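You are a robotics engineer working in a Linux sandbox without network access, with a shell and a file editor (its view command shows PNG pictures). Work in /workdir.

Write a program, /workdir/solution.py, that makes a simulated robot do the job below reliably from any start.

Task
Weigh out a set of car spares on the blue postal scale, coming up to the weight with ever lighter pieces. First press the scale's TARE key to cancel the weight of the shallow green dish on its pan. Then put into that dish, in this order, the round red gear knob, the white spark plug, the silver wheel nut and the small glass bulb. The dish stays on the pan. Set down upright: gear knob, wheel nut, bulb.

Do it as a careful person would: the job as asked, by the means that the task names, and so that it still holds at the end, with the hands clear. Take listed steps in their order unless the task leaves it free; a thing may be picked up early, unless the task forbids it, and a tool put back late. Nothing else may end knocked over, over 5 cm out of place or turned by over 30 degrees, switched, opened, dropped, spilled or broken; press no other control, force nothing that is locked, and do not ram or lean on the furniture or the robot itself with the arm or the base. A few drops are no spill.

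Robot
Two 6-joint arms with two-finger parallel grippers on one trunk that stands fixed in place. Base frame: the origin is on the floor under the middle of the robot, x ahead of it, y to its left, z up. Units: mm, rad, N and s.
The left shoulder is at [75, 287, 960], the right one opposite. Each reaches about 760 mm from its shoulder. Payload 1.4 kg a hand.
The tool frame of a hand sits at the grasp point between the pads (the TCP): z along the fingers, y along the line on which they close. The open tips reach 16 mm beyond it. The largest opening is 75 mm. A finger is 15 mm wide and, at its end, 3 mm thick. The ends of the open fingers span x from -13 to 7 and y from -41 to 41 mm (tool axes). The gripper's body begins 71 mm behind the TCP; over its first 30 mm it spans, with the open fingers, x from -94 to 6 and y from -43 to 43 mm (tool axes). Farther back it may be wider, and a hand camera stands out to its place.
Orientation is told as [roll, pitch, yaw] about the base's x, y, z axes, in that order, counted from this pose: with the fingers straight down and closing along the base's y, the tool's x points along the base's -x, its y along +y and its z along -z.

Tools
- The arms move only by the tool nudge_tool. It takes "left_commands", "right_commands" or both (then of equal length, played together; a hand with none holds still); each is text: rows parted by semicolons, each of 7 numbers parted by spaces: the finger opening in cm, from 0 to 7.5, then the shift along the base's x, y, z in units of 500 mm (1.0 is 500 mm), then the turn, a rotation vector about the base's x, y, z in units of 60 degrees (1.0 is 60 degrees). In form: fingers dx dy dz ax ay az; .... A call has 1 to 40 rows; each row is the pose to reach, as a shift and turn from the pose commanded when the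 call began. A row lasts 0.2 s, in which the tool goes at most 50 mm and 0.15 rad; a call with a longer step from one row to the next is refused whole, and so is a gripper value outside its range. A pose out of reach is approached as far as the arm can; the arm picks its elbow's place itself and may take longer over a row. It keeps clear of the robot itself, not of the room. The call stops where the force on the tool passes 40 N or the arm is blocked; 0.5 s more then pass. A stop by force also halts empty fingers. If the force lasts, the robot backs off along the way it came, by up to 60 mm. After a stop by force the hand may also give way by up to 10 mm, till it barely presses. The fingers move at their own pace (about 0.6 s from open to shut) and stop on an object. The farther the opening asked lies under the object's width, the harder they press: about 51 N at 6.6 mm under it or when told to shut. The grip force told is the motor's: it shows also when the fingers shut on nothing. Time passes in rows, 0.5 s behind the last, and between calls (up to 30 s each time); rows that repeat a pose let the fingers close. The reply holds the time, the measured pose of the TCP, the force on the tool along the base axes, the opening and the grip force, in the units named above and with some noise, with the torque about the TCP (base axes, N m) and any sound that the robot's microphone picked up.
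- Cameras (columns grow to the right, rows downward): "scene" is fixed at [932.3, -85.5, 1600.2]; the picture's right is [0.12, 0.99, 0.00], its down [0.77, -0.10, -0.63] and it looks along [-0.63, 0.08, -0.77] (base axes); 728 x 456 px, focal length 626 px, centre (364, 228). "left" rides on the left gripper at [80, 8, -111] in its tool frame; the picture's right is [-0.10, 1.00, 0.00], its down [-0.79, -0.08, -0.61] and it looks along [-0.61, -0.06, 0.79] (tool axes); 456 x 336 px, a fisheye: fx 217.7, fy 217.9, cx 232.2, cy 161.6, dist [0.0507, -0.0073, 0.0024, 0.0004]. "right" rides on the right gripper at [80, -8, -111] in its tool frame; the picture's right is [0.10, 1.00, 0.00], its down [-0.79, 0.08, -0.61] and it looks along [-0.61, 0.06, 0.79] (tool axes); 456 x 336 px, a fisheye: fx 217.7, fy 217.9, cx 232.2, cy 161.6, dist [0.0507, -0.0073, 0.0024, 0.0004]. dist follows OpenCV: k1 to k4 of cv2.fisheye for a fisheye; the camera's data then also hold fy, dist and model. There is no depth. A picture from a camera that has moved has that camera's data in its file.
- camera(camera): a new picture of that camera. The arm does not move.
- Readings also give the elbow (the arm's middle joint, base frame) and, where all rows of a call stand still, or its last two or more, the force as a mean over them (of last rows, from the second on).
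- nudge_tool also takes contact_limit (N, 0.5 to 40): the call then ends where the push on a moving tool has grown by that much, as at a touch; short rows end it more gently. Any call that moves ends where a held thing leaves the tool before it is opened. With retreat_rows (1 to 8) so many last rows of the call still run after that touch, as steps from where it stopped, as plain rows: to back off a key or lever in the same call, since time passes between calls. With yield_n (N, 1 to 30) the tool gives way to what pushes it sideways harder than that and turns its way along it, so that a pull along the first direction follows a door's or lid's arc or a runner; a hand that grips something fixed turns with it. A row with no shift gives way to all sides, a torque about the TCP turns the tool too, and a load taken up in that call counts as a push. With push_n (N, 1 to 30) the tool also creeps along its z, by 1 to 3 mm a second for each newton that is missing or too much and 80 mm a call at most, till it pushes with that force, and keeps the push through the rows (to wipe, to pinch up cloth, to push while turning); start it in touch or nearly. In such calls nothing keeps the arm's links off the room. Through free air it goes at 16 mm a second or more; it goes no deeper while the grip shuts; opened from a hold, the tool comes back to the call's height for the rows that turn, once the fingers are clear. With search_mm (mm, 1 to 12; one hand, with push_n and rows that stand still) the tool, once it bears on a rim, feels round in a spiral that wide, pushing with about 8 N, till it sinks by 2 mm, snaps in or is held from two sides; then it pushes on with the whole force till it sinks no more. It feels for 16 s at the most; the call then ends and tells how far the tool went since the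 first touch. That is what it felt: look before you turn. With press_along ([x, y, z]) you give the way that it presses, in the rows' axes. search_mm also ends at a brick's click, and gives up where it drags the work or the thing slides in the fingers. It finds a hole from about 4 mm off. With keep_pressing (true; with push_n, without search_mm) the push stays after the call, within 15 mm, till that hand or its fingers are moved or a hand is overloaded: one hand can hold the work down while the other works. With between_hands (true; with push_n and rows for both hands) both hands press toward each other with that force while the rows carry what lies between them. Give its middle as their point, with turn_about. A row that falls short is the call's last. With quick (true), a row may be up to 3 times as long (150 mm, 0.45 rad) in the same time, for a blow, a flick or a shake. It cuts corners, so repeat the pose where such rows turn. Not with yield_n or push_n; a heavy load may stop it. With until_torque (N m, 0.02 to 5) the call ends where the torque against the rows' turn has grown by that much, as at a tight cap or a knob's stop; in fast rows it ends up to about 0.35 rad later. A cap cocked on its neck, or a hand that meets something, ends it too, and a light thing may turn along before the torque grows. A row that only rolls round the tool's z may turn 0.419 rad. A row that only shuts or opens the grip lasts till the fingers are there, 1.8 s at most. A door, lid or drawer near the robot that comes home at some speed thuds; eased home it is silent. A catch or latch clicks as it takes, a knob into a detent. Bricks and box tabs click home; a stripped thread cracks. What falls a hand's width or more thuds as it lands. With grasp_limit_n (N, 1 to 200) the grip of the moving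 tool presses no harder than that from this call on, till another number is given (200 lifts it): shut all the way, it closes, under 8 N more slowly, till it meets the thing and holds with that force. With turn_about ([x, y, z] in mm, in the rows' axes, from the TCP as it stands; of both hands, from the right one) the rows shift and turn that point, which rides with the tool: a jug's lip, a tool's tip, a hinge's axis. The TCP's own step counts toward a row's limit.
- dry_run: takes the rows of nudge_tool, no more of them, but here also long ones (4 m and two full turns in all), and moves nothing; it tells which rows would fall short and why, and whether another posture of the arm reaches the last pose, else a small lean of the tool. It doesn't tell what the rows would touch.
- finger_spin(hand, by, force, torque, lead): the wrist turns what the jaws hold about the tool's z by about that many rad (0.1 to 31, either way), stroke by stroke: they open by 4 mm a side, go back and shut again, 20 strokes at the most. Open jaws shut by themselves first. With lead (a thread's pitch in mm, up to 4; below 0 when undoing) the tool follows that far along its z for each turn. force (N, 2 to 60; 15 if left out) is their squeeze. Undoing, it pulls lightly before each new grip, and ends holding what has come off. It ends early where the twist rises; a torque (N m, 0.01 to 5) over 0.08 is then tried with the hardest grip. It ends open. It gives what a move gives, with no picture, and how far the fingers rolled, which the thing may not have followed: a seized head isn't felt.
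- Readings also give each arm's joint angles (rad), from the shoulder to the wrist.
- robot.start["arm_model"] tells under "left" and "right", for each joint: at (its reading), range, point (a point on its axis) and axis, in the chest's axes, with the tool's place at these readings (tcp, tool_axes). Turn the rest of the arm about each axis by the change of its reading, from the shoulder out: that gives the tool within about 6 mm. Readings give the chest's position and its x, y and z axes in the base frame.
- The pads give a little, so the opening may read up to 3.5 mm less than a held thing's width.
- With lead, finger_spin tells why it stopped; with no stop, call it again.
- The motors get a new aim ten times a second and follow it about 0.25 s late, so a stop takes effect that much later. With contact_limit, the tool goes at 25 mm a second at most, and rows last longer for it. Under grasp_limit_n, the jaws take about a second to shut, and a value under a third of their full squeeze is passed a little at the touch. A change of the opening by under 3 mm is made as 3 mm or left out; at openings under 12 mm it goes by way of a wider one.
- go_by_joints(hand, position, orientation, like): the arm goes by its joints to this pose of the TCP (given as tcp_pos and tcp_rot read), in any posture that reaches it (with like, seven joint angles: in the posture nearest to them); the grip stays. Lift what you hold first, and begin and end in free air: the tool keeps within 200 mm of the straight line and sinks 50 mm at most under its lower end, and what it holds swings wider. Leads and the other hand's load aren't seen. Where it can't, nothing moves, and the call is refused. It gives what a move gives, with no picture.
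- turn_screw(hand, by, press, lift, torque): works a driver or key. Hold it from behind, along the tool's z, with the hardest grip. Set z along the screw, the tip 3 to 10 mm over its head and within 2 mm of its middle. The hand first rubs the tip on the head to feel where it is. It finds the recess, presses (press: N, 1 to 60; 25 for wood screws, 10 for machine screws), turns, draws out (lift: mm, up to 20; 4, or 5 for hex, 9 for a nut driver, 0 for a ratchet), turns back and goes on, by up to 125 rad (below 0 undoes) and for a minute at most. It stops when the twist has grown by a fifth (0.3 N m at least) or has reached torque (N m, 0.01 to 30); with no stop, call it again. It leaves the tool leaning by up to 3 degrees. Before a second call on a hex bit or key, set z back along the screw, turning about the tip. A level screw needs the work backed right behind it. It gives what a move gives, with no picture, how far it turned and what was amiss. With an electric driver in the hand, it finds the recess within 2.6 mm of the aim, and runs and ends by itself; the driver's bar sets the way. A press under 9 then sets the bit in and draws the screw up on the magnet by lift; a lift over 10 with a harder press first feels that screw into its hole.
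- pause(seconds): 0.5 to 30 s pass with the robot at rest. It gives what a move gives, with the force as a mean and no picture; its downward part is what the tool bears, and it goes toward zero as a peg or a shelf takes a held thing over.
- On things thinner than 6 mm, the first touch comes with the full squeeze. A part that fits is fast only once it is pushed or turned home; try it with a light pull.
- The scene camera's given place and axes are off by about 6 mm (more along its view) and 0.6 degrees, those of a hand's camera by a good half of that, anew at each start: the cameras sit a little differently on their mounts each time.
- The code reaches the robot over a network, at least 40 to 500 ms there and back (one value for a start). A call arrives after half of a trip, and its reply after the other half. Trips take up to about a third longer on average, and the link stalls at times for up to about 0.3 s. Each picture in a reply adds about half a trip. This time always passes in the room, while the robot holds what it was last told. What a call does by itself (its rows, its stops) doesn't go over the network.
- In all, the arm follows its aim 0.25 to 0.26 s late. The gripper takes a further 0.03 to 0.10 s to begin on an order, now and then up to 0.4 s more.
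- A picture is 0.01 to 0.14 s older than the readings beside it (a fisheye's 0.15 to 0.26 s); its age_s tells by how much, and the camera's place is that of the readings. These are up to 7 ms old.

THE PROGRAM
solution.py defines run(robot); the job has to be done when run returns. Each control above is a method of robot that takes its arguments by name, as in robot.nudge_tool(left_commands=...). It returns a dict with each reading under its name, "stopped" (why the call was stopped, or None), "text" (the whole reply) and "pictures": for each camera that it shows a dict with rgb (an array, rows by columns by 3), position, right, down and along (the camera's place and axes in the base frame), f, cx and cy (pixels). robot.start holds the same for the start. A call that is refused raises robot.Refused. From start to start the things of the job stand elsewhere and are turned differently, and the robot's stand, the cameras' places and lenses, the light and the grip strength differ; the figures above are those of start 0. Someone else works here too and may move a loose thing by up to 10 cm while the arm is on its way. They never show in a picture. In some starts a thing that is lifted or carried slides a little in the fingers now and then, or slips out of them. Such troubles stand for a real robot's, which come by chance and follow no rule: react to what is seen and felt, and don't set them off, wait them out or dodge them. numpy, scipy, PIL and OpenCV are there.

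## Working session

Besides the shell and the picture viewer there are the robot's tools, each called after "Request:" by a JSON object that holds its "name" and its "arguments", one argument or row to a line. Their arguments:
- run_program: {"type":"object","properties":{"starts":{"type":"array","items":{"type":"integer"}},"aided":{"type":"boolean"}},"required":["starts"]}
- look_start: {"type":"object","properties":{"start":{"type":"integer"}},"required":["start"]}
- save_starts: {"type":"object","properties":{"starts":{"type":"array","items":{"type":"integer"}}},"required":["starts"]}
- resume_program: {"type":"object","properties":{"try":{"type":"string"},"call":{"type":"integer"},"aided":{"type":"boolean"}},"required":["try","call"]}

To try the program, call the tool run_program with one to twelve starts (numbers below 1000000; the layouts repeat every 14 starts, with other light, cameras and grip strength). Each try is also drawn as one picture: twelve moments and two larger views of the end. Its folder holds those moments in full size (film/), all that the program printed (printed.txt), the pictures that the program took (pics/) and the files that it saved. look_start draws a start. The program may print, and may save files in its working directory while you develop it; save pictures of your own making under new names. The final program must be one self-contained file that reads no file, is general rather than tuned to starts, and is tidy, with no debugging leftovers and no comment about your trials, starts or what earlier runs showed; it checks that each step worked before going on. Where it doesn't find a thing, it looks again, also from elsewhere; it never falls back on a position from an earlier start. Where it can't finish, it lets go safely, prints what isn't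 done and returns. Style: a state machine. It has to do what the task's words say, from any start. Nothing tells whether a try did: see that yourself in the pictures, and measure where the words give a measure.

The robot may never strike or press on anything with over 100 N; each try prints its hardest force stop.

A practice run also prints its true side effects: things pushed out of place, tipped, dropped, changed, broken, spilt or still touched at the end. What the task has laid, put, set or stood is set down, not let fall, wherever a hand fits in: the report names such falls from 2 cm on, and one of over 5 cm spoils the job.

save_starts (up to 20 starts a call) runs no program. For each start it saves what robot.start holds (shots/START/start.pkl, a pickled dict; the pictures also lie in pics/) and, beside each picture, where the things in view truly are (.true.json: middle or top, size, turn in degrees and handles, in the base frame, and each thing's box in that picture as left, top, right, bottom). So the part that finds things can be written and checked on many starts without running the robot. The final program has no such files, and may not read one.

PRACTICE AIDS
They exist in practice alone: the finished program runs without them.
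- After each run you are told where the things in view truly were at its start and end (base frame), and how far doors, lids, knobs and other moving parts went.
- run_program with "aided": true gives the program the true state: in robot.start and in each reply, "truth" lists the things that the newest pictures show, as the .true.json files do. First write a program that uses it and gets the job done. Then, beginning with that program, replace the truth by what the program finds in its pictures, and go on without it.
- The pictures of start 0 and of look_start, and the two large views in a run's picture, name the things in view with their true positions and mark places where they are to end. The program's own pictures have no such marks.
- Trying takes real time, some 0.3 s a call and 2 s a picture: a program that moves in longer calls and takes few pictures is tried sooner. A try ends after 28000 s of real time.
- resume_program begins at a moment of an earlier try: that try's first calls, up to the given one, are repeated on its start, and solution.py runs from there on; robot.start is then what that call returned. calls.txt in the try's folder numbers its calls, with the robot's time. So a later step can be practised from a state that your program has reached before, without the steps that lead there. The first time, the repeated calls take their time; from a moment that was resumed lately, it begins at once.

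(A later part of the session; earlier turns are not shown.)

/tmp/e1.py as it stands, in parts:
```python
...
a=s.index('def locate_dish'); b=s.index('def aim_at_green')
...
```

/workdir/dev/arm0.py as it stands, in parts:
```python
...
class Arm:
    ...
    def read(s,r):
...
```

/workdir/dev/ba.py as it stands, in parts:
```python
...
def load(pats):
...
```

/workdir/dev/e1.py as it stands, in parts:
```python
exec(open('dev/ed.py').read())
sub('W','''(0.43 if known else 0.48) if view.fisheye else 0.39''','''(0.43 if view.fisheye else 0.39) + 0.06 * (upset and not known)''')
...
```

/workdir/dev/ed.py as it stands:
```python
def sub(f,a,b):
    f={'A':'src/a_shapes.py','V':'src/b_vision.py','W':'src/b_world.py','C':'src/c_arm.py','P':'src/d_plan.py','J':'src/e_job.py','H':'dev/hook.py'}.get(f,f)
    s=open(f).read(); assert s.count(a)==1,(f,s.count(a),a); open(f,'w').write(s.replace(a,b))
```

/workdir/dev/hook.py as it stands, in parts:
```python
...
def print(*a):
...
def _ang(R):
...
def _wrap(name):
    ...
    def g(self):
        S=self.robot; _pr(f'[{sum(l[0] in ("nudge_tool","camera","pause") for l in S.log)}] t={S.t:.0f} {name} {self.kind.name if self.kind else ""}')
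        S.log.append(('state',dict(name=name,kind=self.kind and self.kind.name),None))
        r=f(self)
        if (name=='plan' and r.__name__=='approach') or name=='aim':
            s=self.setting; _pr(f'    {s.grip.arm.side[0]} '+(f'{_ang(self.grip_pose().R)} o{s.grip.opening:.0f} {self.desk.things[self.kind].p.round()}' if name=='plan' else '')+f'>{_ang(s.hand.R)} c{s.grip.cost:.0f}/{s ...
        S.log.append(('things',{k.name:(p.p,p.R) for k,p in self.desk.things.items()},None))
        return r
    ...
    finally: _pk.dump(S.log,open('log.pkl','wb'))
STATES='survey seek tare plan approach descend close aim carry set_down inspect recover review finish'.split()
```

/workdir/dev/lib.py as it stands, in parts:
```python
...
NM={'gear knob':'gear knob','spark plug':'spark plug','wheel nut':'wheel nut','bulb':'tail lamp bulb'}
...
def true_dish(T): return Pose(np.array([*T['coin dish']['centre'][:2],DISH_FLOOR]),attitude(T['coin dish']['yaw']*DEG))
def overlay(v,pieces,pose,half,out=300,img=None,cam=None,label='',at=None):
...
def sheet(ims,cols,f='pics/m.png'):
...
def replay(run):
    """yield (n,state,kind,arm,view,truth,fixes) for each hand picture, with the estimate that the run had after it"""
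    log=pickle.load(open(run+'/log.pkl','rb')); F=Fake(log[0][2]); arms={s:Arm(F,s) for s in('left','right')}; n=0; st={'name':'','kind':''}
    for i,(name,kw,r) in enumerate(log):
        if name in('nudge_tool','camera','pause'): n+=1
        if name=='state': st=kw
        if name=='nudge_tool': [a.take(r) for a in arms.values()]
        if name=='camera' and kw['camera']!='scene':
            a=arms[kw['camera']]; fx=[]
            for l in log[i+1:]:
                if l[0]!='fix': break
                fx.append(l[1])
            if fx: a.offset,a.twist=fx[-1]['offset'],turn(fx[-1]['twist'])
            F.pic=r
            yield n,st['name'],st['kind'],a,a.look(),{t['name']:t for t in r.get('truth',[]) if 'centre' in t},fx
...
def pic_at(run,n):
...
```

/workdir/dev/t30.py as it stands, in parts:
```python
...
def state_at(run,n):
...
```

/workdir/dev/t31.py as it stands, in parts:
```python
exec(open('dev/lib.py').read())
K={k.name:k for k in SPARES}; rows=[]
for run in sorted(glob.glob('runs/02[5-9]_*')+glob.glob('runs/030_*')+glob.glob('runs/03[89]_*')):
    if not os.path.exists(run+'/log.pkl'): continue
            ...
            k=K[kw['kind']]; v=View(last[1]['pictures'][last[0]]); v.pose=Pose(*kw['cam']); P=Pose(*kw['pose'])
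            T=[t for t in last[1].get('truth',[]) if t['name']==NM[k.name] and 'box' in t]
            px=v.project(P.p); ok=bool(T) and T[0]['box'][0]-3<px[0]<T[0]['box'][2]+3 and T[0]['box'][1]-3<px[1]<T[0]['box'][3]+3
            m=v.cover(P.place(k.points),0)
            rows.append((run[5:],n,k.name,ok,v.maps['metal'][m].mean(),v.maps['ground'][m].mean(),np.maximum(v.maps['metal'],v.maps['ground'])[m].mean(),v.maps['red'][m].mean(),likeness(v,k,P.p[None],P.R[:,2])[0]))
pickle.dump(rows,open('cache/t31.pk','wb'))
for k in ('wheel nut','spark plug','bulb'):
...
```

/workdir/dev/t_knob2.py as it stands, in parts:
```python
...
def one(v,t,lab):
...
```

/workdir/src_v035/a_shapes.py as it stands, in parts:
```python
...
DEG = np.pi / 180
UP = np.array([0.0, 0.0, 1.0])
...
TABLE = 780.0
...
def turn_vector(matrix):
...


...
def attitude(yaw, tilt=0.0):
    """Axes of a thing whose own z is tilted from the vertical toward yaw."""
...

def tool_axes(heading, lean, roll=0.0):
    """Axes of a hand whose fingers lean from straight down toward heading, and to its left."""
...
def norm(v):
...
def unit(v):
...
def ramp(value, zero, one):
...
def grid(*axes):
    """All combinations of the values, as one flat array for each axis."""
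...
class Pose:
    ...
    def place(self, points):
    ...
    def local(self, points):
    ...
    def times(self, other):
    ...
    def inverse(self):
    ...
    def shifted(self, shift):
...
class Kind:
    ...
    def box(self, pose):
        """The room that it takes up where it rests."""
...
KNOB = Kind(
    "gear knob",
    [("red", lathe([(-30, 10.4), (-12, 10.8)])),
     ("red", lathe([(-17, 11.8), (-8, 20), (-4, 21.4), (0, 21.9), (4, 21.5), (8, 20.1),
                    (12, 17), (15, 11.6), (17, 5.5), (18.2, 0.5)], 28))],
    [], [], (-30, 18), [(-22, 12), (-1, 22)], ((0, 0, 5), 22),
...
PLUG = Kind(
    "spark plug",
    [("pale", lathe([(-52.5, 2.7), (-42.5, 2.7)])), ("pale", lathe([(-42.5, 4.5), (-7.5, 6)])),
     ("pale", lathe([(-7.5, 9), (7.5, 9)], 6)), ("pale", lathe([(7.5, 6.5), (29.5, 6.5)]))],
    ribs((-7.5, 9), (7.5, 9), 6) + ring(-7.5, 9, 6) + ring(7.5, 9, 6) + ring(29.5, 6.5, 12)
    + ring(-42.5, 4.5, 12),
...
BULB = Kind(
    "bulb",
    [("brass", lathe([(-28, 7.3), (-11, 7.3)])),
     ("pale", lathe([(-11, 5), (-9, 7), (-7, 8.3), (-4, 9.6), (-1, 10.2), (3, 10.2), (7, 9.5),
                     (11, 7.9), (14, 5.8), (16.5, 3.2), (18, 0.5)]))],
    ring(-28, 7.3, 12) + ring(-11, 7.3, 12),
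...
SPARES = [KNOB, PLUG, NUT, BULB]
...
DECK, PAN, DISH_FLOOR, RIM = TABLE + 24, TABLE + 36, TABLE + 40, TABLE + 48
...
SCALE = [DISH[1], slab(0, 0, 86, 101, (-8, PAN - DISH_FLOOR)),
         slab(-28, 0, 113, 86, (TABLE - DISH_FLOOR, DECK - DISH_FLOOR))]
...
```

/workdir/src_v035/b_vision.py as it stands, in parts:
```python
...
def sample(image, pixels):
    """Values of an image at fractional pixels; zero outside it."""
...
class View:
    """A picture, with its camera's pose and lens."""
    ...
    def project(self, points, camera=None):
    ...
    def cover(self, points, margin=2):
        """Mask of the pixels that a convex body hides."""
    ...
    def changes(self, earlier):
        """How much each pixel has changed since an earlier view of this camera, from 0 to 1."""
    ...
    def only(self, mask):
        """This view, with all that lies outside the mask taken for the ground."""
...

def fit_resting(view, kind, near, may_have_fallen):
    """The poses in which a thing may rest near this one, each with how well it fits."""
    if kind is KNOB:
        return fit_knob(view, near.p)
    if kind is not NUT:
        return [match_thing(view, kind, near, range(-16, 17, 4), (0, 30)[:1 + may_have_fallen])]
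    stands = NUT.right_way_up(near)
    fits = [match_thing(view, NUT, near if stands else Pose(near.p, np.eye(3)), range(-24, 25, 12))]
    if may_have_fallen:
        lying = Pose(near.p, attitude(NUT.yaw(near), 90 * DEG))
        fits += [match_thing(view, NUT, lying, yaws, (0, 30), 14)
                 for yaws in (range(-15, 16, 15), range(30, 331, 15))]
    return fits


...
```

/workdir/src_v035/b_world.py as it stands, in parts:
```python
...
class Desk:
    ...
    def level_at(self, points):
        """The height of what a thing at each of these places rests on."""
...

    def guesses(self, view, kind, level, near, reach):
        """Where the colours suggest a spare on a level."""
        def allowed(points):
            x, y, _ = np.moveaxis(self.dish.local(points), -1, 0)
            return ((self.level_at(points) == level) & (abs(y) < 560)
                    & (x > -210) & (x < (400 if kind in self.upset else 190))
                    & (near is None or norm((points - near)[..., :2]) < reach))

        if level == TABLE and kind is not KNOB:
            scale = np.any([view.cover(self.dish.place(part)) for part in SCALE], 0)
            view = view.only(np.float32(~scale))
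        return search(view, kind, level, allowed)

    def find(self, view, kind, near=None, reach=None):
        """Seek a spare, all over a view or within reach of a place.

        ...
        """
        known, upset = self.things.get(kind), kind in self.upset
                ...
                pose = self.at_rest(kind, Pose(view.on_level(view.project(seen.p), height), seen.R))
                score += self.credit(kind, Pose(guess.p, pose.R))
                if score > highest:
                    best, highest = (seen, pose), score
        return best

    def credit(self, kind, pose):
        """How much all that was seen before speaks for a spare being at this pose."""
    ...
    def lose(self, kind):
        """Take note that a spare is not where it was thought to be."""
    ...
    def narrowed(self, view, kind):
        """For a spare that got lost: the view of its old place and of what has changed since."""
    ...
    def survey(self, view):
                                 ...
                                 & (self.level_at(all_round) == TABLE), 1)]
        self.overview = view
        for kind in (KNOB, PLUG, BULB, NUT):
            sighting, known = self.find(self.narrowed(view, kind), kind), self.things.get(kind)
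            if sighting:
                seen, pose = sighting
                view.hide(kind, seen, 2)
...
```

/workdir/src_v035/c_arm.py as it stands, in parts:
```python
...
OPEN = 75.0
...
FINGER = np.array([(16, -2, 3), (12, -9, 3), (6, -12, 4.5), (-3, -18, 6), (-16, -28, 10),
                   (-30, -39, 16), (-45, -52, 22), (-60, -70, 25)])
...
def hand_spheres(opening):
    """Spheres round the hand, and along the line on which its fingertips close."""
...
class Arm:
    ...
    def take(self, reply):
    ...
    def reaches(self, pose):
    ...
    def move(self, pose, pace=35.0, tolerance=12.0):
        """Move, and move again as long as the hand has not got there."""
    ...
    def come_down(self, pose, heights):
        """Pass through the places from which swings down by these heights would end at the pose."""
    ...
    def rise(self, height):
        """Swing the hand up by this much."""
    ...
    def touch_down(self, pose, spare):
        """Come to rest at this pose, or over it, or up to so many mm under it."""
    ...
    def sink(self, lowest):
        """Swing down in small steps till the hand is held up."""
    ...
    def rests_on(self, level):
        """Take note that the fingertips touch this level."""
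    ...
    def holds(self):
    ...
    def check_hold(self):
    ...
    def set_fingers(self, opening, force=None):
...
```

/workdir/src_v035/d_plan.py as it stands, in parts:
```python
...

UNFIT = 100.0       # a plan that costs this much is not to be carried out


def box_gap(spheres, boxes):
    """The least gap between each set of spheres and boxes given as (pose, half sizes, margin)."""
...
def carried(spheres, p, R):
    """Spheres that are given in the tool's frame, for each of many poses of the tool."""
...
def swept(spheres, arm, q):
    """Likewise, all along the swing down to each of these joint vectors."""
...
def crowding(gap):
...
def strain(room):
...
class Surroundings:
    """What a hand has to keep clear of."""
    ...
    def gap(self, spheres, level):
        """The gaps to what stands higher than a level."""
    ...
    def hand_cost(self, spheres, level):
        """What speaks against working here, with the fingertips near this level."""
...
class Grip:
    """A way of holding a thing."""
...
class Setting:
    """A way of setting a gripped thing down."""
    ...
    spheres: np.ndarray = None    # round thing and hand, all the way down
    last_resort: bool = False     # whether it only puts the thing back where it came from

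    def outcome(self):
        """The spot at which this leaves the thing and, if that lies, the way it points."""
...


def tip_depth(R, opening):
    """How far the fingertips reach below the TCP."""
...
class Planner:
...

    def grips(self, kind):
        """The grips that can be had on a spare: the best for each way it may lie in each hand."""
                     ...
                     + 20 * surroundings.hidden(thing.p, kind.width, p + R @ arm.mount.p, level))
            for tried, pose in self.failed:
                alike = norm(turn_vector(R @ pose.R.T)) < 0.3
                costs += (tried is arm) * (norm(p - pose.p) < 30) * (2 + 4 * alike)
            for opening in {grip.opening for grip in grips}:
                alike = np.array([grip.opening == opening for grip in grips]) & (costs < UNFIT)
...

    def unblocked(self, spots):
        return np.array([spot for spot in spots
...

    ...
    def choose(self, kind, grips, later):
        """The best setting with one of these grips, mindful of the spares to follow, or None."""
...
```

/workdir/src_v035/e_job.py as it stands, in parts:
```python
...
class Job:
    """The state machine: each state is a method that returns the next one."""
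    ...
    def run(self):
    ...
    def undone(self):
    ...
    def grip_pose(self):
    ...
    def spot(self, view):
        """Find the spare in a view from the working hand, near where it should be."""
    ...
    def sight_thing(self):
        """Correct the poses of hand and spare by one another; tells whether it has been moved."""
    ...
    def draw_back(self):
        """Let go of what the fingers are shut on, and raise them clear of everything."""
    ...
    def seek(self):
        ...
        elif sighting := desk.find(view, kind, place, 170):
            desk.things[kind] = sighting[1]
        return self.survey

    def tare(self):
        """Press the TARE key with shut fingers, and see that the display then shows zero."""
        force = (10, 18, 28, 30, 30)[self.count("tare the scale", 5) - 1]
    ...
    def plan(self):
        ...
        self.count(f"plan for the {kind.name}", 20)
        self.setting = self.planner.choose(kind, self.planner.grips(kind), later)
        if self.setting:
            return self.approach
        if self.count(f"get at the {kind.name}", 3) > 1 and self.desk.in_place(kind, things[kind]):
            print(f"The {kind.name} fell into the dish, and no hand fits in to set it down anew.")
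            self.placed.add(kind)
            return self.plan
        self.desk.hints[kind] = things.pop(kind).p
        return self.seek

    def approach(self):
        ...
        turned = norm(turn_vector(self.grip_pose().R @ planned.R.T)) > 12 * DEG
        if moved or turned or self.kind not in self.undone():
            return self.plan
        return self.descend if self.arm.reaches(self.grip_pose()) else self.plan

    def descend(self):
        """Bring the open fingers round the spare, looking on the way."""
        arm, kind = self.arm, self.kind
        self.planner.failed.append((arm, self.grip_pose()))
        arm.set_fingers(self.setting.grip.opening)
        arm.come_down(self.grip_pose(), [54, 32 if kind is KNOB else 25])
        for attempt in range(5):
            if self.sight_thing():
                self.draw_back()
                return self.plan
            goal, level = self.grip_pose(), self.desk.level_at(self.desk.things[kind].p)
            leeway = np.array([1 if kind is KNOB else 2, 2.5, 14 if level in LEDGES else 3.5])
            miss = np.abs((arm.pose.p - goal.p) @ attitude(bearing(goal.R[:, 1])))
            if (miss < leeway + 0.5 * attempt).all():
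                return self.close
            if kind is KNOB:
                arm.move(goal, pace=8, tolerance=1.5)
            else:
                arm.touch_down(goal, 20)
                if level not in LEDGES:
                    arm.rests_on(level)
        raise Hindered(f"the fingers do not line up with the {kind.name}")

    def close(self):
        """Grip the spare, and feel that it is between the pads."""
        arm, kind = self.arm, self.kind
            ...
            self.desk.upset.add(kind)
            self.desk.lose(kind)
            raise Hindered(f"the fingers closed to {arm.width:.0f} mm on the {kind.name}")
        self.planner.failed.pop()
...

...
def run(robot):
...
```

```bash
cd /workdir && python3 - <<'E'
s=open('dev/t31.py').read()
s=s.replace("and 'box' in t]","and 'centre' in t]").replace("ok=bool(T) and T[0]['box'][0]-3<px[0]<T[0]['box'][2]+3 and T[0]['box'][1]-3<px[1]<T[0]['box'][3]+3","ok=bool(T) and norm((P.p+P.R[:,2]*np.mean(k.ends)-T[0]['centre'])[:2])<35")
s=s.replace("glob.glob('runs/02[5-9]_*')","glob.glob('runs/01[1-8]_*')+glob.glob('runs/02[5-9]_*')")
open('dev/t31.py','w').write(s)
E
time python3 dev/t31.py | cut -c1-100 | head -70
```

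```text
wheel nut 386
[[ 13.  16.  89.   0.   0.]
 [ 18.  23.  93.   0.   2.]
 [ 27.  29.  95.   0.  40.]
 [ 37.  68.  98.   0.  96.]
 [ 86.  91.  99.   2. 100.]]
spark plug 383
[[ 41.   3.  92.   0.   5.]
 [ 45.   5.  93.   0.   9.]
 [ 51.  14.  95.   0.  25.]
 [ 74.  29.  97.   0.  85.]
 [ 99.  62.  99.   0. 100.]]
bulb 245
[[ 28.  13.  52.   0.   6.]
 [ 31.  14.  53.   0.  11.]
 [ 35.  16.  56.   0.  27.]
 [ 54.  23.  79.   0.  52.]
 [ 89.  64.  99.   0. 100.]]
('015_start8', 61, 'spark plug') [64. 37. 98.  0. 58.]
('027_start6', 65, 'spark plug') [75. 28. 96.  0. 94.]
('028_start10', 77, 'spark plug') [70. 34. 97.  0. 71.]
('038_start307', 91, 'wheel nut') [39. 63. 98.  0. 89.]
('039_start317', 100, 'wheel nut') [35. 75. 87.  0. 68.]
('039_start317', 102, 'wheel nut') [40. 72. 85.  0. 76.]
('039_start317', 105, 'wheel nut') [34. 76. 87.  0. 62.]
('039_start317', 108, 'wheel nut') [37. 72. 86.  0. 64.]
('039_start317', 110, 'wheel nut') [41. 70. 85.  0. 72.]
real	0m14.660s
user	0m10.916s
sys	0m0.904s
```

```bash
cd /workdir && python3 - <<'E'
s=open('dev/t31.py').read()
i=s.index("            rows.append("); j=s.index("pickle.dump")
s=s[:i]+"            L=np.log(v.rgb[...,1]+20); m2=v.cover(P.place(k.points),2); rows.append((run[5:],n,k.name,ok,L[m].std(),L[m2].std(),np.ptp(np.percentile(L[m2],[2,98])),v.rgb[m2][:,0].std()/v.rgb[m2][:,0].mean()))\n"+s[j:]
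open('dev/t31.py','w').write(s)
E
time python3 dev/t31.py | cut -c1-100 | head -70
```

```text
wheel nut 386
[[ 13.  13.  51.  14.]
 [ 15.  16.  58.  16.]
 [ 20.  18.  77.  21.]
 [ 30.  29. 124.  32.]
 [ 55.  53. 188.  81.]]
spark plug 383
[[ 21.  22.  79.  24.]
 [ 22.  24.  90.  26.]
 [ 24.  25.  98.  29.]
 [ 34.  34. 125.  37.]
 [ 53.  52. 182.  71.]]
bulb 245
[[ 17.  19.  67.  17.]
 [ 17.  20.  72.  17.]
 [ 20.  22.  80.  19.]
 [ 28.  28. 104.  26.]
 [ 45.  45. 160.  54.]]
('015_start8', 61, 'spark plug') [ 27.  28. 127.  40.]
('027_start6', 65, 'spark plug') [ 38.  34. 127.  35.]
('028_start10', 77, 'spark plug') [ 33.  29. 108.  31.]
('038_start307', 91, 'wheel nut') [ 23.  21. 101.  25.]
('039_start317', 100, 'wheel nut') [12. 17. 71. 16.]
('039_start317', 102, 'wheel nut') [11. 14. 58. 12.]
('039_start317', 105, 'wheel nut') [11. 13. 48. 12.]
('039_start317', 108, 'wheel nut') [11. 13. 47. 10.]
('039_start317', 110, 'wheel nut') [10. 13. 45. 10.]
real	0m8.571s
user	0m8.306s
sys	0m0.429s
```

```bash
cd /workdir && grep -n "survey" runs/039_start317/trace.txt | head -4; python3 - <<'E'
exec(open('dev/lib.py').read())
log=pickle.load(open(glob.glob('runs/039*317')[0]+'/log.pkl','rb'))
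calls=[l for l in log if l[0] in('nudge_tool','camera','pause')]
sc=[i+1 for i,l in enumerate(calls) if l[0]=='camera' and l[1]['camera']=='scene']; print(sc)
v0,_=pic_at('039*317',sc[2]); ims=[]
for n in (sc[2],98,115):
    v,T=pic_at('039*317',n); at=np.array([440,130,800.])
    ims.append(overlay(v,None,None,120,330,at=at,label=str(n)))
    if n!=sc[2]: ims.append(overlay(v,None,None,120,330,img=v.changes(v0),at=at))
sheet(ims,5)
rows=pickle.load(open('cache/t31.pk','rb'))
print([(r[0],r[1],round(r[4],2)) for r in sorted(rows,key=lambda r:r[4]) if r[3]][:10])
E
```

```text
1:[0] t=0 survey 
33:[48] t=108 survey gear knob
57:[75] t=169 survey spark plug
83:[96] t=221 survey wheel nut
[1, 50, 77, 98, 115, 119, 123, 127]
[('038_start300', 98, np.float32(0.13)), ('016_start12', 99, np.float32(0.14)), ('039_start320', 82, np.float32(0.15)), ('016_start12', 97, np.float32(0.15)), ('038_start310', 79, np.float32(0.15)), ('039_start320', 79, np.float32(0.16)), ('038_start306', 88, np.float32(0.16)), ('039_start312', 115, np.float32(0.17)), ('028_start7', 88, np.float32(0.17)), ('016_start4', 135, np.float32(0.17))]
```

View /workdir/pics/m.png

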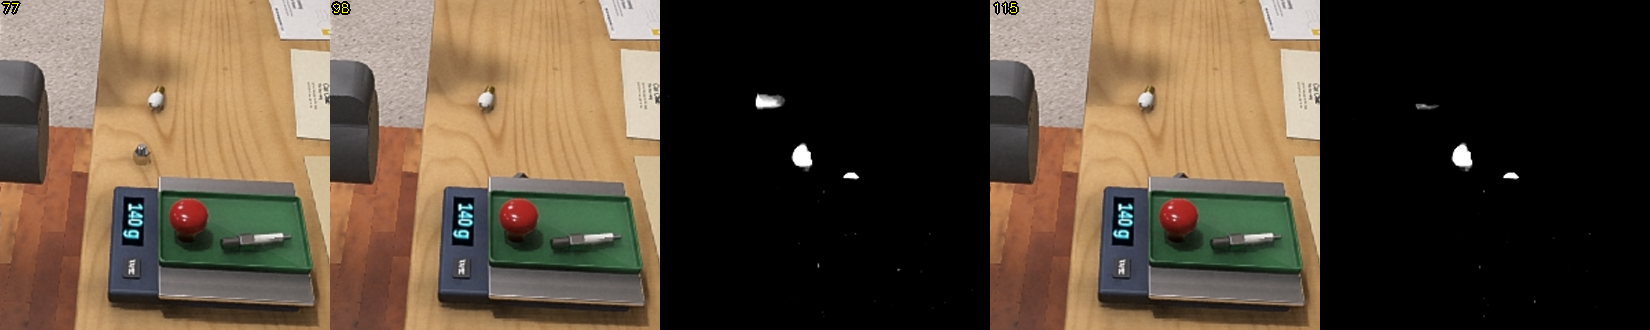

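```bash
cd /workdir && python3 - <<'E'
exec(open('dev/ed.py').read())
# -- false matches
sub('V','''def fit_resting(view, kind, near, may_have_fallen):''','''def blandness(view, kind, pose):
    """Nought if the picture has the colour and the contrast of a spare at this pose, else more."""
    inside = view.cover(pose.place(kind.points), 0) & (view.free > 0)
    if kind is KNOB or not inside.any():
        return 0.0
    return max(ramp(view.maps["metal"][inside].mean(), 0.13, 0.05),
               ramp(np.log(view.rgb[inside, 1] + 20).std(), 0.16, 0.12) if view.fisheye else 0)


def fit_resting(view, kind, near, may_have_fallen):''')
sub('W','''                score += self.credit(kind, Pose(guess.p, pose.R))
''','''                score += self.credit(kind, Pose(guess.p, pose.R))
                score -= 0.15 * blandness(view, kind, seen) if upset else 0
''')
sub('W','''    def guesses(self, view, kind, level, near, reach):''','''    def past_scale(self, view):
        """For each pixel: 1 if it looks past the scale, else 0."""
        return np.float32(~np.any([view.cover(self.dish.place(part)) for part in SCALE], 0))

    def guesses(self, view, kind, level, near, reach):''')
sub('W','''            scale = np.any([view.cover(self.dish.place(part)) for part in SCALE], 0)
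            view = view.only(np.float32(~scale))
''','''            view = view.only(self.past_scale(view))
''')
sub('W','''            sighting, known = self.find(self.narrowed(view, kind), kind), self.things.get(kind)
            if sighting:
''','''            known = self.things.get(kind)
            if known and known.p[2] < DECK and not sample(past_scale, view.project(known.p)):
                continue
            if sighting := self.find(self.narrowed(view, kind), kind):
''')
sub('W','''        self.overview = view
''','''        self.overview, past_scale = view, self.past_scale(view)
''')
sub('J','''            desk.things[kind] = sighting[1]
        return self.survey

    def tare''','''            desk.things[kind] = sighting[1]
            return self.plan
        return self.survey

    def tare''')
# -- sliding
sub('P','''UNFIT = 100.0       # a plan that costs this much is not to be carried out
''','''UNFIT = 100.0       # a plan that costs this much is not to be carried out
RUN_IN = 14.0       # how far short of a hemmed-in spare the fingers come down
''')
sub('P','''    last_resort: bool = False     # whether it only puts the thing back where it came from
''','''    last_resort: bool = False     # whether it only puts the thing back where it came from
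    slid: np.ndarray = None       # the thing's shift, if it is only drawn along the table
''')
sub('P','''            for tried, pose in self.failed:
                alike = norm(turn_vector(R @ pose.R.T)) < 0.3
                costs += (tried is arm) * (norm(p - pose.p) < 30) * (2 + 4 * alike)
''','''            costs += self.misgivings(arm, p, R)
''')
sub('P','''    def grips(self, kind):''','''    def misgivings(self, arm, p, R):
        """What the grips that went wrong add to the cost of these poses of a hand."""
        return sum((norm(p - pose.p) < 30) * (2 + 4 * (norm(turn_vector(R @ pose.R.T)) < 0.3))
                   for tried, pose in self.failed if tried is arm)

    def grips(self, kind):''')
sub('P','''    def unblocked(self, spots):''','''    def slides(self, kind):
        """The best setting for each arm that pinches a spare anyhow and draws it to a bare spot."""
        thing, surroundings = self.desk.things[kind], Surroundings(self.desk, kind)
        shifts = (self.desk.bare - thing.p) * [1, 1, 0]
        if self.desk.level_at(thing.p) > TABLE or not len(shifts):
            return
        ways = np.array([np.vstack([kind.spheres(thing.shifted(share * shift))
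                                    for share in (0.25, 0.5, 0.75, 1)]) for shift in shifts])
        shift = shifts[np.argmin(norm(shifts) + 5 * crowding(surroundings.gap(ways, TABLE) - 5))]
        along, heading, lean = grid([z for z, _ in kind.balls] if kind is PLUG else [0],
                                    np.arange(0, 360, 10) * DEG, np.arange(-5, 7) * 7.5 * DEG)
        R = tool_axes(heading, lean)
        pads = R @ ([-6, 0, -3] if kind is KNOB else [-1, 0, 8])
        p = thing.place(np.outer(along, UP)) - pads
        p[:, 2] = TABLE + tip_depth(R, 0) + 1
        for arm, opening in product(self.arms, (50, OPEN)):
            spheres = hand_spheres(opening)
            q, room = arm.inverse(p + RUN_IN * unit(shift), R)
            pinching = carried(spheres, p, R)
            fingers = np.concatenate([carried(spheres[:4 * len(FINGER)], p + out * unit(shift), R)
                                      for out in (0, RUN_IN)], 1)
            costs = (strain(room) + strain(arm.inverse(p + shift, R, room > 0)[1])
                     + surroundings.hand_cost(swept(spheres, arm, q), TABLE)
                     + crowding(surroundings.gap(pinching, TABLE) + 7)
                     + crowding(box_gap(fingers, [kind.box(thing)]) + kind.berth + 5)
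                     + (lean / 0.5) ** 2 + self.misgivings(arm, p, R))
            hand = Pose(p[costs.argmin()], R[costs.argmin()])
            grip = Grip(arm, opening, hand.inverse().times(thing), costs.min())
            yield Setting(grip, hand.shifted(shift), TABLE, opening, grip.cost, slid=shift)

    def unblocked(self, spots):''')
sub('J','''        self.setting = self.planner.choose(kind, self.planner.grips(kind), later)
        if self.setting:''','''        self.setting = self.planner.choose(kind, self.planner.grips(kind), later)
        limit = self.setting.grip.cost - 20 if self.setting else UNFIT
        if limit > 0 and (not self.setting or kind in self.desk.upset):
            self.setting = min((one for one in self.planner.slides(kind) if one.cost < limit),
                               key=lambda one: one.cost, default=self.setting)
        if self.setting:''')
sub('J','''        self.desk.hints[kind] = things.pop(kind).p
        return self.seek''','''        self.desk.lose(kind)
        return self.seek''')
sub('J','''        if moved or turned or self.kind not in self.undone():
            return self.plan
        return self.descend if self.arm.reaches(self.grip_pose()) else self.plan
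''','''        if moved or turned or self.kind not in self.undone():
            return self.plan
        if self.setting.slid is not None:
            return self.slide
        return self.descend if self.arm.reaches(self.grip_pose()) else self.plan

    def slide(self):
        """Pinch a spare that is hemmed in, and draw it along the table into the open."""
        arm, kind, desk, shift = self.arm, self.kind, self.desk, self.setting.slid
        self.planner.failed.append((arm, self.grip_pose()))
        arm.set_fingers(self.setting.opening)
        arm.come_down(self.grip_pose().shifted(RUN_IN * unit(shift)), [54, 40])
        if self.sight_thing():
            self.draw_back()
            return self.plan
        pinch = self.grip_pose()
        arm.touch_down(pinch.shifted(RUN_IN * unit(shift)), 20)
        arm.rests_on(TABLE)
        desk.upset.add(kind)
        arm.move(pinch.shifted(2 * UP), pace=6, tolerance=3)
        arm.set_fingers(0.0, BULB.force)
        desk.things[kind] = desk.take(kind).shifted(shift * arm.holds())
        arm.check_hold()
        arm.move(pinch.shifted(shift + 3 * UP), pace=10)
        arm.sink(TABLE - 10)
        arm.set_fingers(self.setting.opening)
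        arm.rise(45)
        return self.inspect
''')
E
cat > dev/t32.py <<'E'
exec(open('dev/t30.py').read().split("if __name__")[0])
exec(open('dev/hook.py').read().split('def _ang')[1].split('def _wrap')[0].join(['def _ang','']))
def best(P,k):
    s=P.choose(k,P.grips(k),[]); sl=min(P.slides(k),key=lambda o:o.cost,default=None)
    return s,sl
run,n,k,side,tilt=eval(sys.argv[1]); ys=eval(sys.argv[2])
desk,arms,P=state_at(run,n)
for y in ys:
    out=[]
    for yaw in range(0,360,30):
        h=[r[1] for r in k.rests if abs(r[0]-tilt*DEG)<.01][0]
        desk.things[k]=Pose(desk.dish.place([-20,side*y,TABLE+h-DISH_FLOOR]),desk.dish.R@attitude(yaw*DEG,tilt*DEG))
        if Surroundings(desk,k).gap(k.spheres(desk.things[k])[None],TABLE)[0]<(-14 if k is not KNOB else -9): out.append('   -   '); continue
        t=time.time(); s,sl=best(P,k)
        out.append('%3s/%-3d'%('%d'%s.grip.cost if s else 'X',min(sl.cost,999)))
    print(k.name,y,' '.join(out),'%.0fs'%(time.time()-t),sl.slid.round(),_ang(sl.hand.R),flush=True)
E
(python3 dev/t32.py "'039*323',34,KNOB,-1,68" "115,122,135" > /tmp/a.txt 2>&1 &) ; python3 dev/t32.py "'039*317',91,NUT,1,90" "104,110,116,125"; cat /tmp/a.txt
```

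```text
wheel nut 104   X/170   X/170   X/170   X/170   X/170   X/170   X/170   X/170   X/170    -      X/170   X/170 1s [  2. 136.  -0.] h-90 l45
wheel nut 110   X/16    X/16    X/16   67/16    X/16    X/16    X/16    X/16    X/16   67/16    X/16    X/16  0s [  3. 130.  -0.] h-90 l38
wheel nut 116   X/3     X/3     X/2    31/2    83/2     X/3     X/3     X/3     X/2    24/2    83/2     X/3   0s [  3. 124.  -0.] h90 l-15
wheel nut 125  38/0    44/0    39/0     6/0    33/0    50/0    56/0    44/0    29/0     3/0    29/0    41/0   3s [  3. 115.  -0.] h80 l-8
gear knob 115   X/27   73/22   29/14   25/13   25/13   68/13    X/13    X/13     -       -       -      X/20  1s [  57. -122.   -0.] h90 l30
```

```bash
cd /workdir && python3 - <<'E'
s=open('src/d_plan.py').read()
i=s.index("    def slides(self, kind):"); j=s.index("    def unblocked(self, spots):")
s=s[:i]+'''    def way_out(self, kind):
        """The direction in which a spare on the table gets most freely to a bare spot."""
        thing = self.desk.things[kind]
        shifts = (self.desk.bare - thing.p) * [1, 1, 0]
        spheres = np.array([np.vstack([kind.spheres(thing.shifted(far * way))
                                       for far in (15, 30, RUN_OUT)]) for way in unit(shifts)])
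        gaps = Surroundings(self.desk, kind).gap(spheres, TABLE)
        return unit(shifts[np.argmax(gaps - norm(shifts) / 40)])

    def slides(self, kind):
        """Ways of pinching a spare on the table anyhow, and drawing it into the open."""
        thing, surroundings = self.desk.things[kind], Surroundings(self.desk, kind)
        if self.desk.level_at(thing.p) > TABLE or not len(self.desk.bare):
            return
        along, short, heading, lean = grid(np.arange(-45, 23, 13) if kind is PLUG else [0], (0, 5),
                                           np.arange(0, 360, 10), np.arange(-5, 7) * 7.5)
        way, R = self.way_out(kind), tool_axes(heading * DEG, lean * DEG)
        p = thing.place(np.outer(along, UP)) + np.outer(short, way)
        p -= R @ ([-6, 0, -3] if kind is KNOB else [-1, 0, 8])
        p[:, 2] = TABLE + tip_depth(R, 0) + 1
        for arm, opening in product(self.arms, (50, OPEN)):
            spheres, (q, room) = hand_spheres(opening), arm.inverse(p + RUN_IN * way, R)
            fingers = np.concatenate([carried(spheres[:4 * len(FINGER)], p + far * way, R)
                                      for far in (0, RUN_IN)], 1)
            costs = (strain(np.minimum(room, arm.inverse(p + RUN_OUT * way, R, room > 0)[1]))
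                     + surroundings.hand_cost(swept(spheres, arm, q), TABLE)
                     + crowding(surroundings.gap(carried(spheres, p, R), TABLE) + 7)
                     + crowding(box_gap(fingers, [kind.box(thing)]) + kind.berth + 3)
                     + short + (lean / 30) ** 2 + self.misgivings(arm, p, R))
            hand = Pose(p[costs.argmin()], R[costs.argmin()])
            grip = Grip(arm, opening, hand.inverse().times(thing), costs.min())
            yield Setting(grip, hand.shifted(RUN_OUT * way), TABLE, opening, grip.cost, way=way)

'''+s[j:]
open('src/d_plan.py','w').write(s)
exec(open('dev/ed.py').read())
sub('P','''RUN_IN = 14.0       # how far short of a hemmed-in spare the fingers come down
''','''RUN_IN = 14.0       # how far short of a hemmed-in spare the fingers come down
RUN_OUT = 50.0      # and how far they draw it out
''')
sub('P',"    slid: np.ndarray = None       # the thing's shift, if it is only drawn along the table","    way: np.ndarray = None        # the direction, if the thing is only drawn along the table")
sub('J',"self.setting.slid is not None","self.setting.way is not None")
sub('J',"arm, kind, desk, shift = self.arm, self.kind, self.desk, self.setting.slid","arm, kind, desk, way = self.arm, self.kind, self.desk, self.setting.way")
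sub('J',"self.grip_pose().shifted(RUN_IN * unit(shift))","self.grip_pose().shifted(RUN_IN * way)")
sub('J',"pinch.shifted(RUN_IN * unit(shift))","pinch.shifted(RUN_IN * way)")
sub('J','''        desk.things[kind] = desk.take(kind).shifted(shift * arm.holds())
        arm.check_hold()
        arm.move(pinch.shifted(shift + 3 * UP), pace=10)''','''        arm.check_hold()
        desk.things[kind] = desk.take(kind).shifted(RUN_OUT * way)
        arm.move(pinch.shifted(RUN_OUT * way + 3 * UP), pace=10)''')
sub('dev/t32.py',"sl.slid.round()","sl.way")
sub('H',"f'    {s.grip.arm.side[0]} '","f'    {s.grip.arm.side[0]} '+('SLIDE ' if s.way is not None else '')")
E
(python3 dev/t32.py "'039*323',34,KNOB,-1,68" "115,122" > /tmp/a.txt 2>&1; python3 dev/t32.py "'039*317',91,NUT,1,90" "103,108" >> /tmp/a.txt 2>&1) & python3 dev/t32.py "'039*317',55,PLUG,-1,90" "104,112,120,130,145"; wait; cat /tmp/a.txt
```

```text
spark plug 104   X/61     -       -       -       -       -      X/208    -       -       -       -       -    8s [ 0.2 -1.  -0. ] h100 l45
spark plug 112   X/30    X/0      -       -       -      X/0     X/59     -       -       -       -       -    7s [ 0.2 -1.  -0. ] h70 l45
spark plug 120  65/14   57/0    50/0     7/0    53/0    63/0    59/19     -       -       -       -       -    9s [ 0.2 -1.  -0. ] h60 l37
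spark plug 130  24/6    23/0    14/0     4/0    20/0    15/0    24/7    19/0      -       -       -     15/0   24s [ 0.3 -1.  -0. ] h-70 l0
spark plug 145   5/1     3/0     3/0     4/0     9/0     8/0     5/1     3/0     1/0     1/0     9/0     8/0   5s [ 0.3 -0.9 -0. ] h-50 l7
gear knob 115   X/19   73/23   29/11   25/7    25/6    68/6     X/7     X/6      -       -       -      X/11  2s [ 0.4 -0.9 -0. ] h100 l30
gear knob 122   X/14   42/14    5/5     5/1     5/1    31/2     X/3    45/2     7/1      -      8/2     X/5   1s [ 0.4 -0.9 -0. ] h100 l30
gear knob 135  25/27    9/26    0/8     2/3     0/2    12/2    27/2    16/2     2/3     2/3     3/10   19/14  4s [ 52. -42.  -0.] h-70 l22
wheel nut 103   X/34    X/33    X/32    X/31    X/32    X/34    X/34    X/34     -       -       -      X/34  1s [ 0.  1. -0.] h-90 l45
wheel nut 108   X/12    X/12    X/11    X/11    X/11    X/12    X/12    X/12    X/11    X/11    X/11    X/12  1s [ 0.  1. -0.] h-90 l38
```

```bash
cd /workdir && python3 - <<'E'
exec(open('dev/ed.py').read())
sub('P','''        p[:, 2] = TABLE + tip_depth(R, 0) + 1
        for arm, opening in product''','''        p[:, 2] = TABLE + tip_depth(R, 0) + 1
        endwise = (R[:, :, 1] @ thing.R[:, 2]) ** 6 * (60 if kind is PLUG else 4)
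        for arm, opening in product''')
sub('P',"+ short + (lean / 30) ** 2 +","+ short + endwise + (lean / 30) ** 2 +")
sub('H',"approach descend close","approach slide descend close")
E
cat > dev/resume.py <<'E'
# ---- take up an earlier try where it stood
_init=Job.__init__
def _init2(self,robot):
    _init(self,robot); K={k.name:k for k in SPARES}; n=0; things={}
    for name,kw,r in _pk.load(open(RUN+'/log.pkl','rb')):
        if name in('nudge_tool','camera','pause'):
            n+=1
            if n>CALL: break
        if name=='camera' and kw['camera']=='scene': over=r['pictures']['scene']
        if name=='state' and kw['name']=='close': self.desk.taken[K[kw['kind']]]=things[K[kw['kind']]],View(over); last=K[kw['kind']]
        if name=='state' and kw['name']=='inspect': self.placed.add(K[kw['kind']])
        if name=='things': things={K[k]:Pose(*v) for k,v in kw.items()}
        if name=='nudge_tool' and r['stopped']: hint=np.r_[r[next(k for k in kw if 'comm' in k)[:-9]+'_tcp_pos'][:2],TABLE]
    self.desk.things=things; self.tared=True; self.desk.upset.add(last); self.desk.hints[last]=hint
Job.__init__=_init2
E
cat build.sh; (cat dev/resume.py; echo "RUN,CALL='/workdir/runs/039_start323',55") > /tmp/r.py; ./build.sh /tmp/r.py; sed -n 53,57p runs/039_start323/calls.txt
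```

```text
#!/bin/bash
cd /workdir; cat src/[a-e]_*.py > solution.py; [ "$1" = final ] || cat dev/hook.py $1 >> solution.py; python3 -m py_compile solution.py && wc -l solution.py
2089 solution.py
53 169.3 s nudge_tool
54 171.6 s nudge_tool
55 175.3 s nudge_tool
56 175.5 s camera
57 182.8 s nudge_tool
```

Request:
{"name": "resume_program", "arguments": {
  "try": "039_start323",
  "call": 55,
  "aided": true
}}

```text
start 323: the program ran to its end; ended at 175 s after 0 calls; force stops 0; side effects: gear knob tipped; picture: runs/040_start323/film.png
truly, at the start (base frame, mm): postal scale tare key middle [428.0, -89.0, 809.0], slid to -0.0 (shut 0.0, open 3.0); gear knob middle [514.0, -207.0, 804.0], turned -4.0 degrees; coin dish top [539.0, -27.0, 819.0], turned 3.0 degrees; spark plug middle [435.0, -241.0, 789.0], turned 22.0 degrees; wheel nut middle [410.0, 206.0, 793.0], turned 153.0 degrees; tail lamp bulb middle [489.0, 155.0, 790.0], turned 111.0 degrees; postal scale middle [511.0, -29.0, 798.0], turned -87.0 degrees; coin dish middle [539.0, -27.0, 822.0], turned 3.0 degrees; rubber stamp middle [690.0, -128.0, 819.0], turned -87.0 degrees; envelope middle [704.0, 63.0, 782.0], turned -85.0 degrees
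truly, at the end (base frame, mm): postal scale tare key middle [428.0, -89.0, 809.0], slid to -0.0 (shut 0.0, open 3.0); gear knob middle [573.0, -153.0, 799.0], turned -68.0 degrees; coin dish top [539.0, -27.0, 819.0], turned 3.0 degrees; spark plug middle [435.0, -241.0, 789.0], turned 22.0 degrees; wheel nut middle [410.0, 206.0, 793.0], turned 153.0 degrees; tail lamp bulb middle [489.0, 155.0, 790.0], turned 111.0 degrees; postal scale middle [511.0, -29.0, 798.0], turned -87.0 degrees; coin dish middle [539.0, -27.0, 822.0], turned 3.0 degrees
truly, parts that move: postal scale tare key slides from 0 (shut) to 3 (open) mm: -0 at the start, -0 to 3 on the way, -0 at the end
Traceback (most recent call last):
  File "solution.py", line 2070, in run
    S.job=Job(S); S.job.run()
          ~~~^^^
  File "solution.py", line 2077, in _init2
    _init(self,robot); K={k.name:k for k in SPARES}; n=0; things={}
    ~~~~~^^^^^^^^^^^^
  File "solution.py", line 1590, in __init__
    self.arms = [Arm(robot, side) for side in ("left", "right")]
                 ~~~^^^^^^^^^^^^^
  File "solution.py", line 925, in __init__
    view = View(start["pictures"][side])
                ~~~~~~~~~~~~~~~~~^^^^^^
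KeyError: 'left'
```

```bash
cd /workdir && python3 - <<'E'
s=open('dev/resume.py').read()
s=s.replace("""    _init(self,robot); K=""","""    log=_pk.load(open(RUN+'/log.pkl','rb')); now=robot.start; robot.start=log[0][2]; robot.log[0]=log[0]
    _init(self,robot); [a.take(now) for a in self.arms]; K=""").replace("in _pk.load(open(RUN+'/log.pkl','rb')):","in log:")
open('dev/resume.py','w').write(s)
E
cat > dev/res.sh <<'E'
#!/bin/bash
cd /workdir; (cat dev/resume.py; echo "RUN,CALL='/workdir/runs/$1',$2") > /tmp/r.py; ./build.sh /tmp/r.py
E
chmod +x dev/res.sh; dev/res.sh 039_start323 55; cat dev/resume.py | head -8
```

```text
2090 solution.py
# ---- take up an earlier try where it stood
_init=Job.__init__
def _init2(self,robot):
    log=_pk.load(open(RUN+'/log.pkl','rb')); now=robot.start; robot.start=log[0][2]; robot.log[0]=log[0]
    _init(self,robot); [a.take(now) for a in self.arms]; K={k.name:k for k in SPARES}; n=0; things={}
    for name,kw,r in log:
        if name in('nudge_tool','camera','pause'):
            n+=1
```

Request:
{"name": "resume_program", "arguments": {
  "try": "039_start323",
  "call": 55,
  "aided": true
}}

```text
start 323: the program ran to its end; ended at 659 s after 193 calls; force stops 0; side effects: none; picture: runs/041_start323/film.png
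truly, at the start (base frame, mm): postal scale tare key middle [428.0, -89.0, 809.0], slid to -0.0 (shut 0.0, open 3.0); gear knob middle [514.0, -207.0, 804.0], turned -4.0 degrees; coin dish top [539.0, -27.0, 819.0], turned 3.0 degrees; spark plug middle [435.0, -241.0, 789.0], turned 22.0 degrees; wheel nut middle [410.0, 206.0, 793.0], turned 153.0 degrees; tail lamp bulb middle [489.0, 155.0, 790.0], turned 111.0 degrees; postal scale middle [511.0, -29.0, 798.0], turned -87.0 degrees; coin dish middle [539.0, -27.0, 822.0], turned 3.0 degrees; rubber stamp middle [690.0, -128.0, 819.0], turned -87.0 degrees; envelope middle [704.0, 63.0, 782.0], turned -85.0 degrees
truly, at the end (base frame, mm): postal scale tare key middle [428.0, -89.0, 808.0], slid to -0.0 (shut 0.0, open 3.0); gear knob middle [596.0, -53.0, 844.0], turned -76.0 degrees; coin dish top [539.0, -27.0, 819.0], turned 3.0 degrees; spark plug middle [514.0, -51.0, 829.0], turned 90.0 degrees; wheel nut middle [555.0, -11.0, 833.0], turned 150.0 degrees; tail lamp bulb middle [504.0, -15.0, 830.0], turned 75.0 degrees; postal scale middle [511.0, -29.0, 798.0], turned -87.0 degrees
truly, parts that move: postal scale tare key slides from 0 (shut) to 3 (open) mm: -0 at the start, -0 to -0 on the way, -0 at the end; postage meter print key slides from 0 (shut) to 3 (open) mm: -0 at the start, -0 to -0 on the way, -0 at the end; postage meter rate key slides from 0 (shut) to 3 (open) mm: -0 at the start, -0 to -0 on the way, -0 at the end
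Done.
```

```bash
cd /workdir && sed -n '1,/plan spark plug\|approach spark plug/p' runs/041_start323/trace.txt | grep -v "^fit\|^dish" | cut -c1-120 | sed 's/ gear knob//; s/ t=[0-9]*//' | tr '\n' '|'; echo; dev/res.sh 039_start317 97
```

```text
[0] survey |[1] plan |[1] seek|[8] plan|    r h90 l38 o75 [ 564. -161.  810.]>h15 l38 c6/8 at [55.  6. 30.]|[8] approach|[10] plan|    r SLIDE h90 l38 o75 [ 568. -150.  802.]>h90 l38 c10/10 at [  28. -175.  -18.]|[10] approach|[12] slide|rest [ 1.9  0.6 -0.5]|width 49.9|[33] inspect|[34] survey|[36] plan|    r h-2 l22 o75 [ 579. -191.  802.]>h30 l23 c1/18 at [ -90. -300.  -18.]|[36] approach|[38] descend|[46] close|width 41.1|[47] aim|    r >h30 l21 c1/17 at [ -90. -300.  -18.]|[47] carry|[50] set_down|rest [-1.4 -0.3 -1.2]|[56] inspect|[57] survey|[59] plan|    r h77 l-15 o75 [ 461. -332.  802.]>h30 l49 r-14 c3/7 at [ 55. -30.  31.]|[59] approach|[61] descend|[70] close|width 41.6|[71] aim|    r >h30 l49 r-14 c3/7 at [ 55. -30.  31.]|[71] carry|[73] set_down|rest [1.  1.4 0.9]|[82] inspect|[83] survey|[85] plan|    r h-68 l15 o46 [ 438. -250.  789.]>h90 l15 c1/7 at [-55.  12.   9.]|[85] approach spark plug|
2090 solution.py
```

Request:
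{"name": "resume_program", "arguments": {
  "try": "039_start317",
  "call": 97,
  "aided": true
}}

```text
start 317: the program ran to its end; ended at 587 s after 122 calls; force stops 0; side effects: none; picture: runs/042_start317/film.png
truly, at the start (base frame, mm): postal scale tare key middle [410.0, -53.0, 809.0], slid to -0.0 (shut 0.0, open 3.0); gear knob middle [382.0, -218.0, 804.0], turned 88.0 degrees; coin dish top [521.0, 8.0, 819.0], turned 3.0 degrees; spark plug middle [535.0, -325.0, 789.0], turned -80.0 degrees; wheel nut middle [407.0, 171.0, 793.0], turned -90.0 degrees; tail lamp bulb middle [419.0, 302.0, 790.0], turned 169.0 degrees; postal scale middle [493.0, 6.0, 798.0], turned -87.0 degrees; coin dish middle [521.0, 8.0, 822.0], turned 3.0 degrees; rubber stamp middle [672.0, -94.0, 819.0], turned -87.0 degrees; envelope middle [686.0, 97.0, 782.0], turned -85.0 degrees
truly, at the end (base frame, mm): postal scale tare key middle [410.0, -53.0, 809.0], slid to -0.0 (shut 0.0, open 3.0); gear knob middle [469.0, -5.0, 844.0], turned 88.0 degrees; coin dish top [521.0, 8.0, 819.0], turned 3.0 degrees; spark plug middle [548.0, -12.0, 829.0], turned -74.0 degrees; wheel nut middle [562.0, 25.0, 833.0], turned -89.0 degrees; tail lamp bulb middle [521.0, 32.0, 830.0], turned 120.0 degrees; postal scale middle [493.0, 6.0, 798.0], turned -87.0 degrees; coin dish middle [521.0, 8.0, 822.0], turned 3.0 degrees
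truly, parts that move: postal scale tare key slides from 0 (shut) to 3 (open) mm: -0 at the start, -0 to 3 on the way, -0 at the end; postage meter print key slides from 0 (shut) to 3 (open) mm: -0 at the start, -0 to -0 on the way, -0 at the end; postage meter rate key slides from 0 (shut) to 3 (open) mm: -0 at the start, -0 to -0 on the way, -0 at the end
approach: the wheel nut is not where it was
Done.
```

```bash
cd /workdir && sed -n '1,/approach bulb/p' runs/042_start317/trace.txt | grep -v "^dish" | cut -c1-120 | sed 's/ wheel nut//; s/ t=[0-9]*//;s/fit //' | tr '\n' '|'
```

```text
[0] survey |0.72|0.65|0.62|0.47|[1] plan |    l h-49 l38 o50 [348. 271. 790.]>h105 l-38 c18/39 at [-10. 360. -28.]|[1] approach|[6] plan|    l h-49 l38 o50 [348. 271. 790.]>h105 l-38 c9/30 at [-10. 360. -28.]|[6] approach|None|approach: the is not where it was|[8] recover|[9] survey|0.72|0.66|0.62|None|[11] plan|[11] seek|None|[13] survey|0.72|0.66|0.62|0.48|[15] plan|    l h-82 l38 o50 [472.  74. 826.]>h105 l-38 c7/28 at [-10. 360. -28.]|[15] approach|0.57|[17] plan|    l SLIDE h-90 l38 o75 [466. 114. 790.]>h-90 l38 c2/2 at [-49. 167. -30.]|[17] approach|0.41|[19] slide|0.51|rest [ 0.2  0.3 -0.8]|width 26.6|[33] inspect|0.69|[34] survey|0.71|0.66|0.61|0.58|[36] plan|    l h-115 l0 o50 [457. 160. 790.]>h30 l0 c2/40 at [-130.  180.  -28.]|[36] approach|0.58|[38] descend|0.6|rest [ 3.3 -1.9  4. ]|0.56|rest [-3.4 -0.1  0.7]|0.57|[51] close|width 22.1|[52] aim|    l >h30 l0 c2/40 at [-130.  180.  -28.]|[52] carry|[54] set_down|rest [-2.1 -0.1 -2.4]|[61] inspect|0.63|[62] survey|0.72|0.66|0.62|0.46|[64] plan|    l h32 l-30 o50 [379. 172. 790.]>h-45 l40 c19/33 at [45. 18. 17.]|[64] approach|0.63|[66] descend|0.57|rest [ 5.5 -1.1 11.2]|0.57|rest [0.1 0.4 1.7]|0.53|[79] close|width 22.2|[80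] aim|    l >h-60 l40 c19/32 at [45. 18. 17.]|[80] carry|[82] set_down|rest [-2.6  0.8  0.6]|[94] inspect|0.61|[95] survey|0.72|0.66|0.62|0.48|[97] plan|    l h74 l22 o50 [418. 285. 790.]>h-60 l23 c3/7 at [-5. 24. 11.]|[97] approach bulb|
```

```bash
cd /workdir && cat > dev/slips.py <<'E'
exec(open('dev/lib.py').read())
tot=0
for f in sorted(glob.glob('runs/%s/log.pkl'%(sys.argv[1] if len(sys.argv)>1 else '*'))):
    log=pickle.load(open(f,'rb')); tot+=1; kind=None; T0=None
    for i,(name,kw,r) in enumerate(log):
        if name=='state': kind=kw['kind']; st=kw['name']
        if name=='start': T0={t['name']:t for t in r.get('truth',[]) if 'centre' in t}
        if name=='nudge_tool' and r['stopped'] and 'left the tool' in r['stopped'] and T0 and 'coin dish' in T0:
            side=next(k for k in kw if 'comm' in k)[:-9]; D=true_dish(T0)
            after=next((t for l in log[i+1:] if l[2] for t in l[2].get('truth',[]) if t['name']==NM[kind] and 'centre' in t),None)
            print(f.split('/')[1],st,kind[-4:],'hand',D.local(r[side+'_tcp_pos']).round(),'->',after and (D.local(after['centre']).round(),after.get('tilt',0)))
print(tot)
E
python3 dev/slips.py | sed 's/array//'
```

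```text
Traceback (most recent call last):
  File "/workdir/dev/slips.py", line 5, in <module>
    for i,(name,kw,r) in enumerate(log):
          ^^^^^^^^^^^
ValueError: too many values to unpack (expected 3)
```

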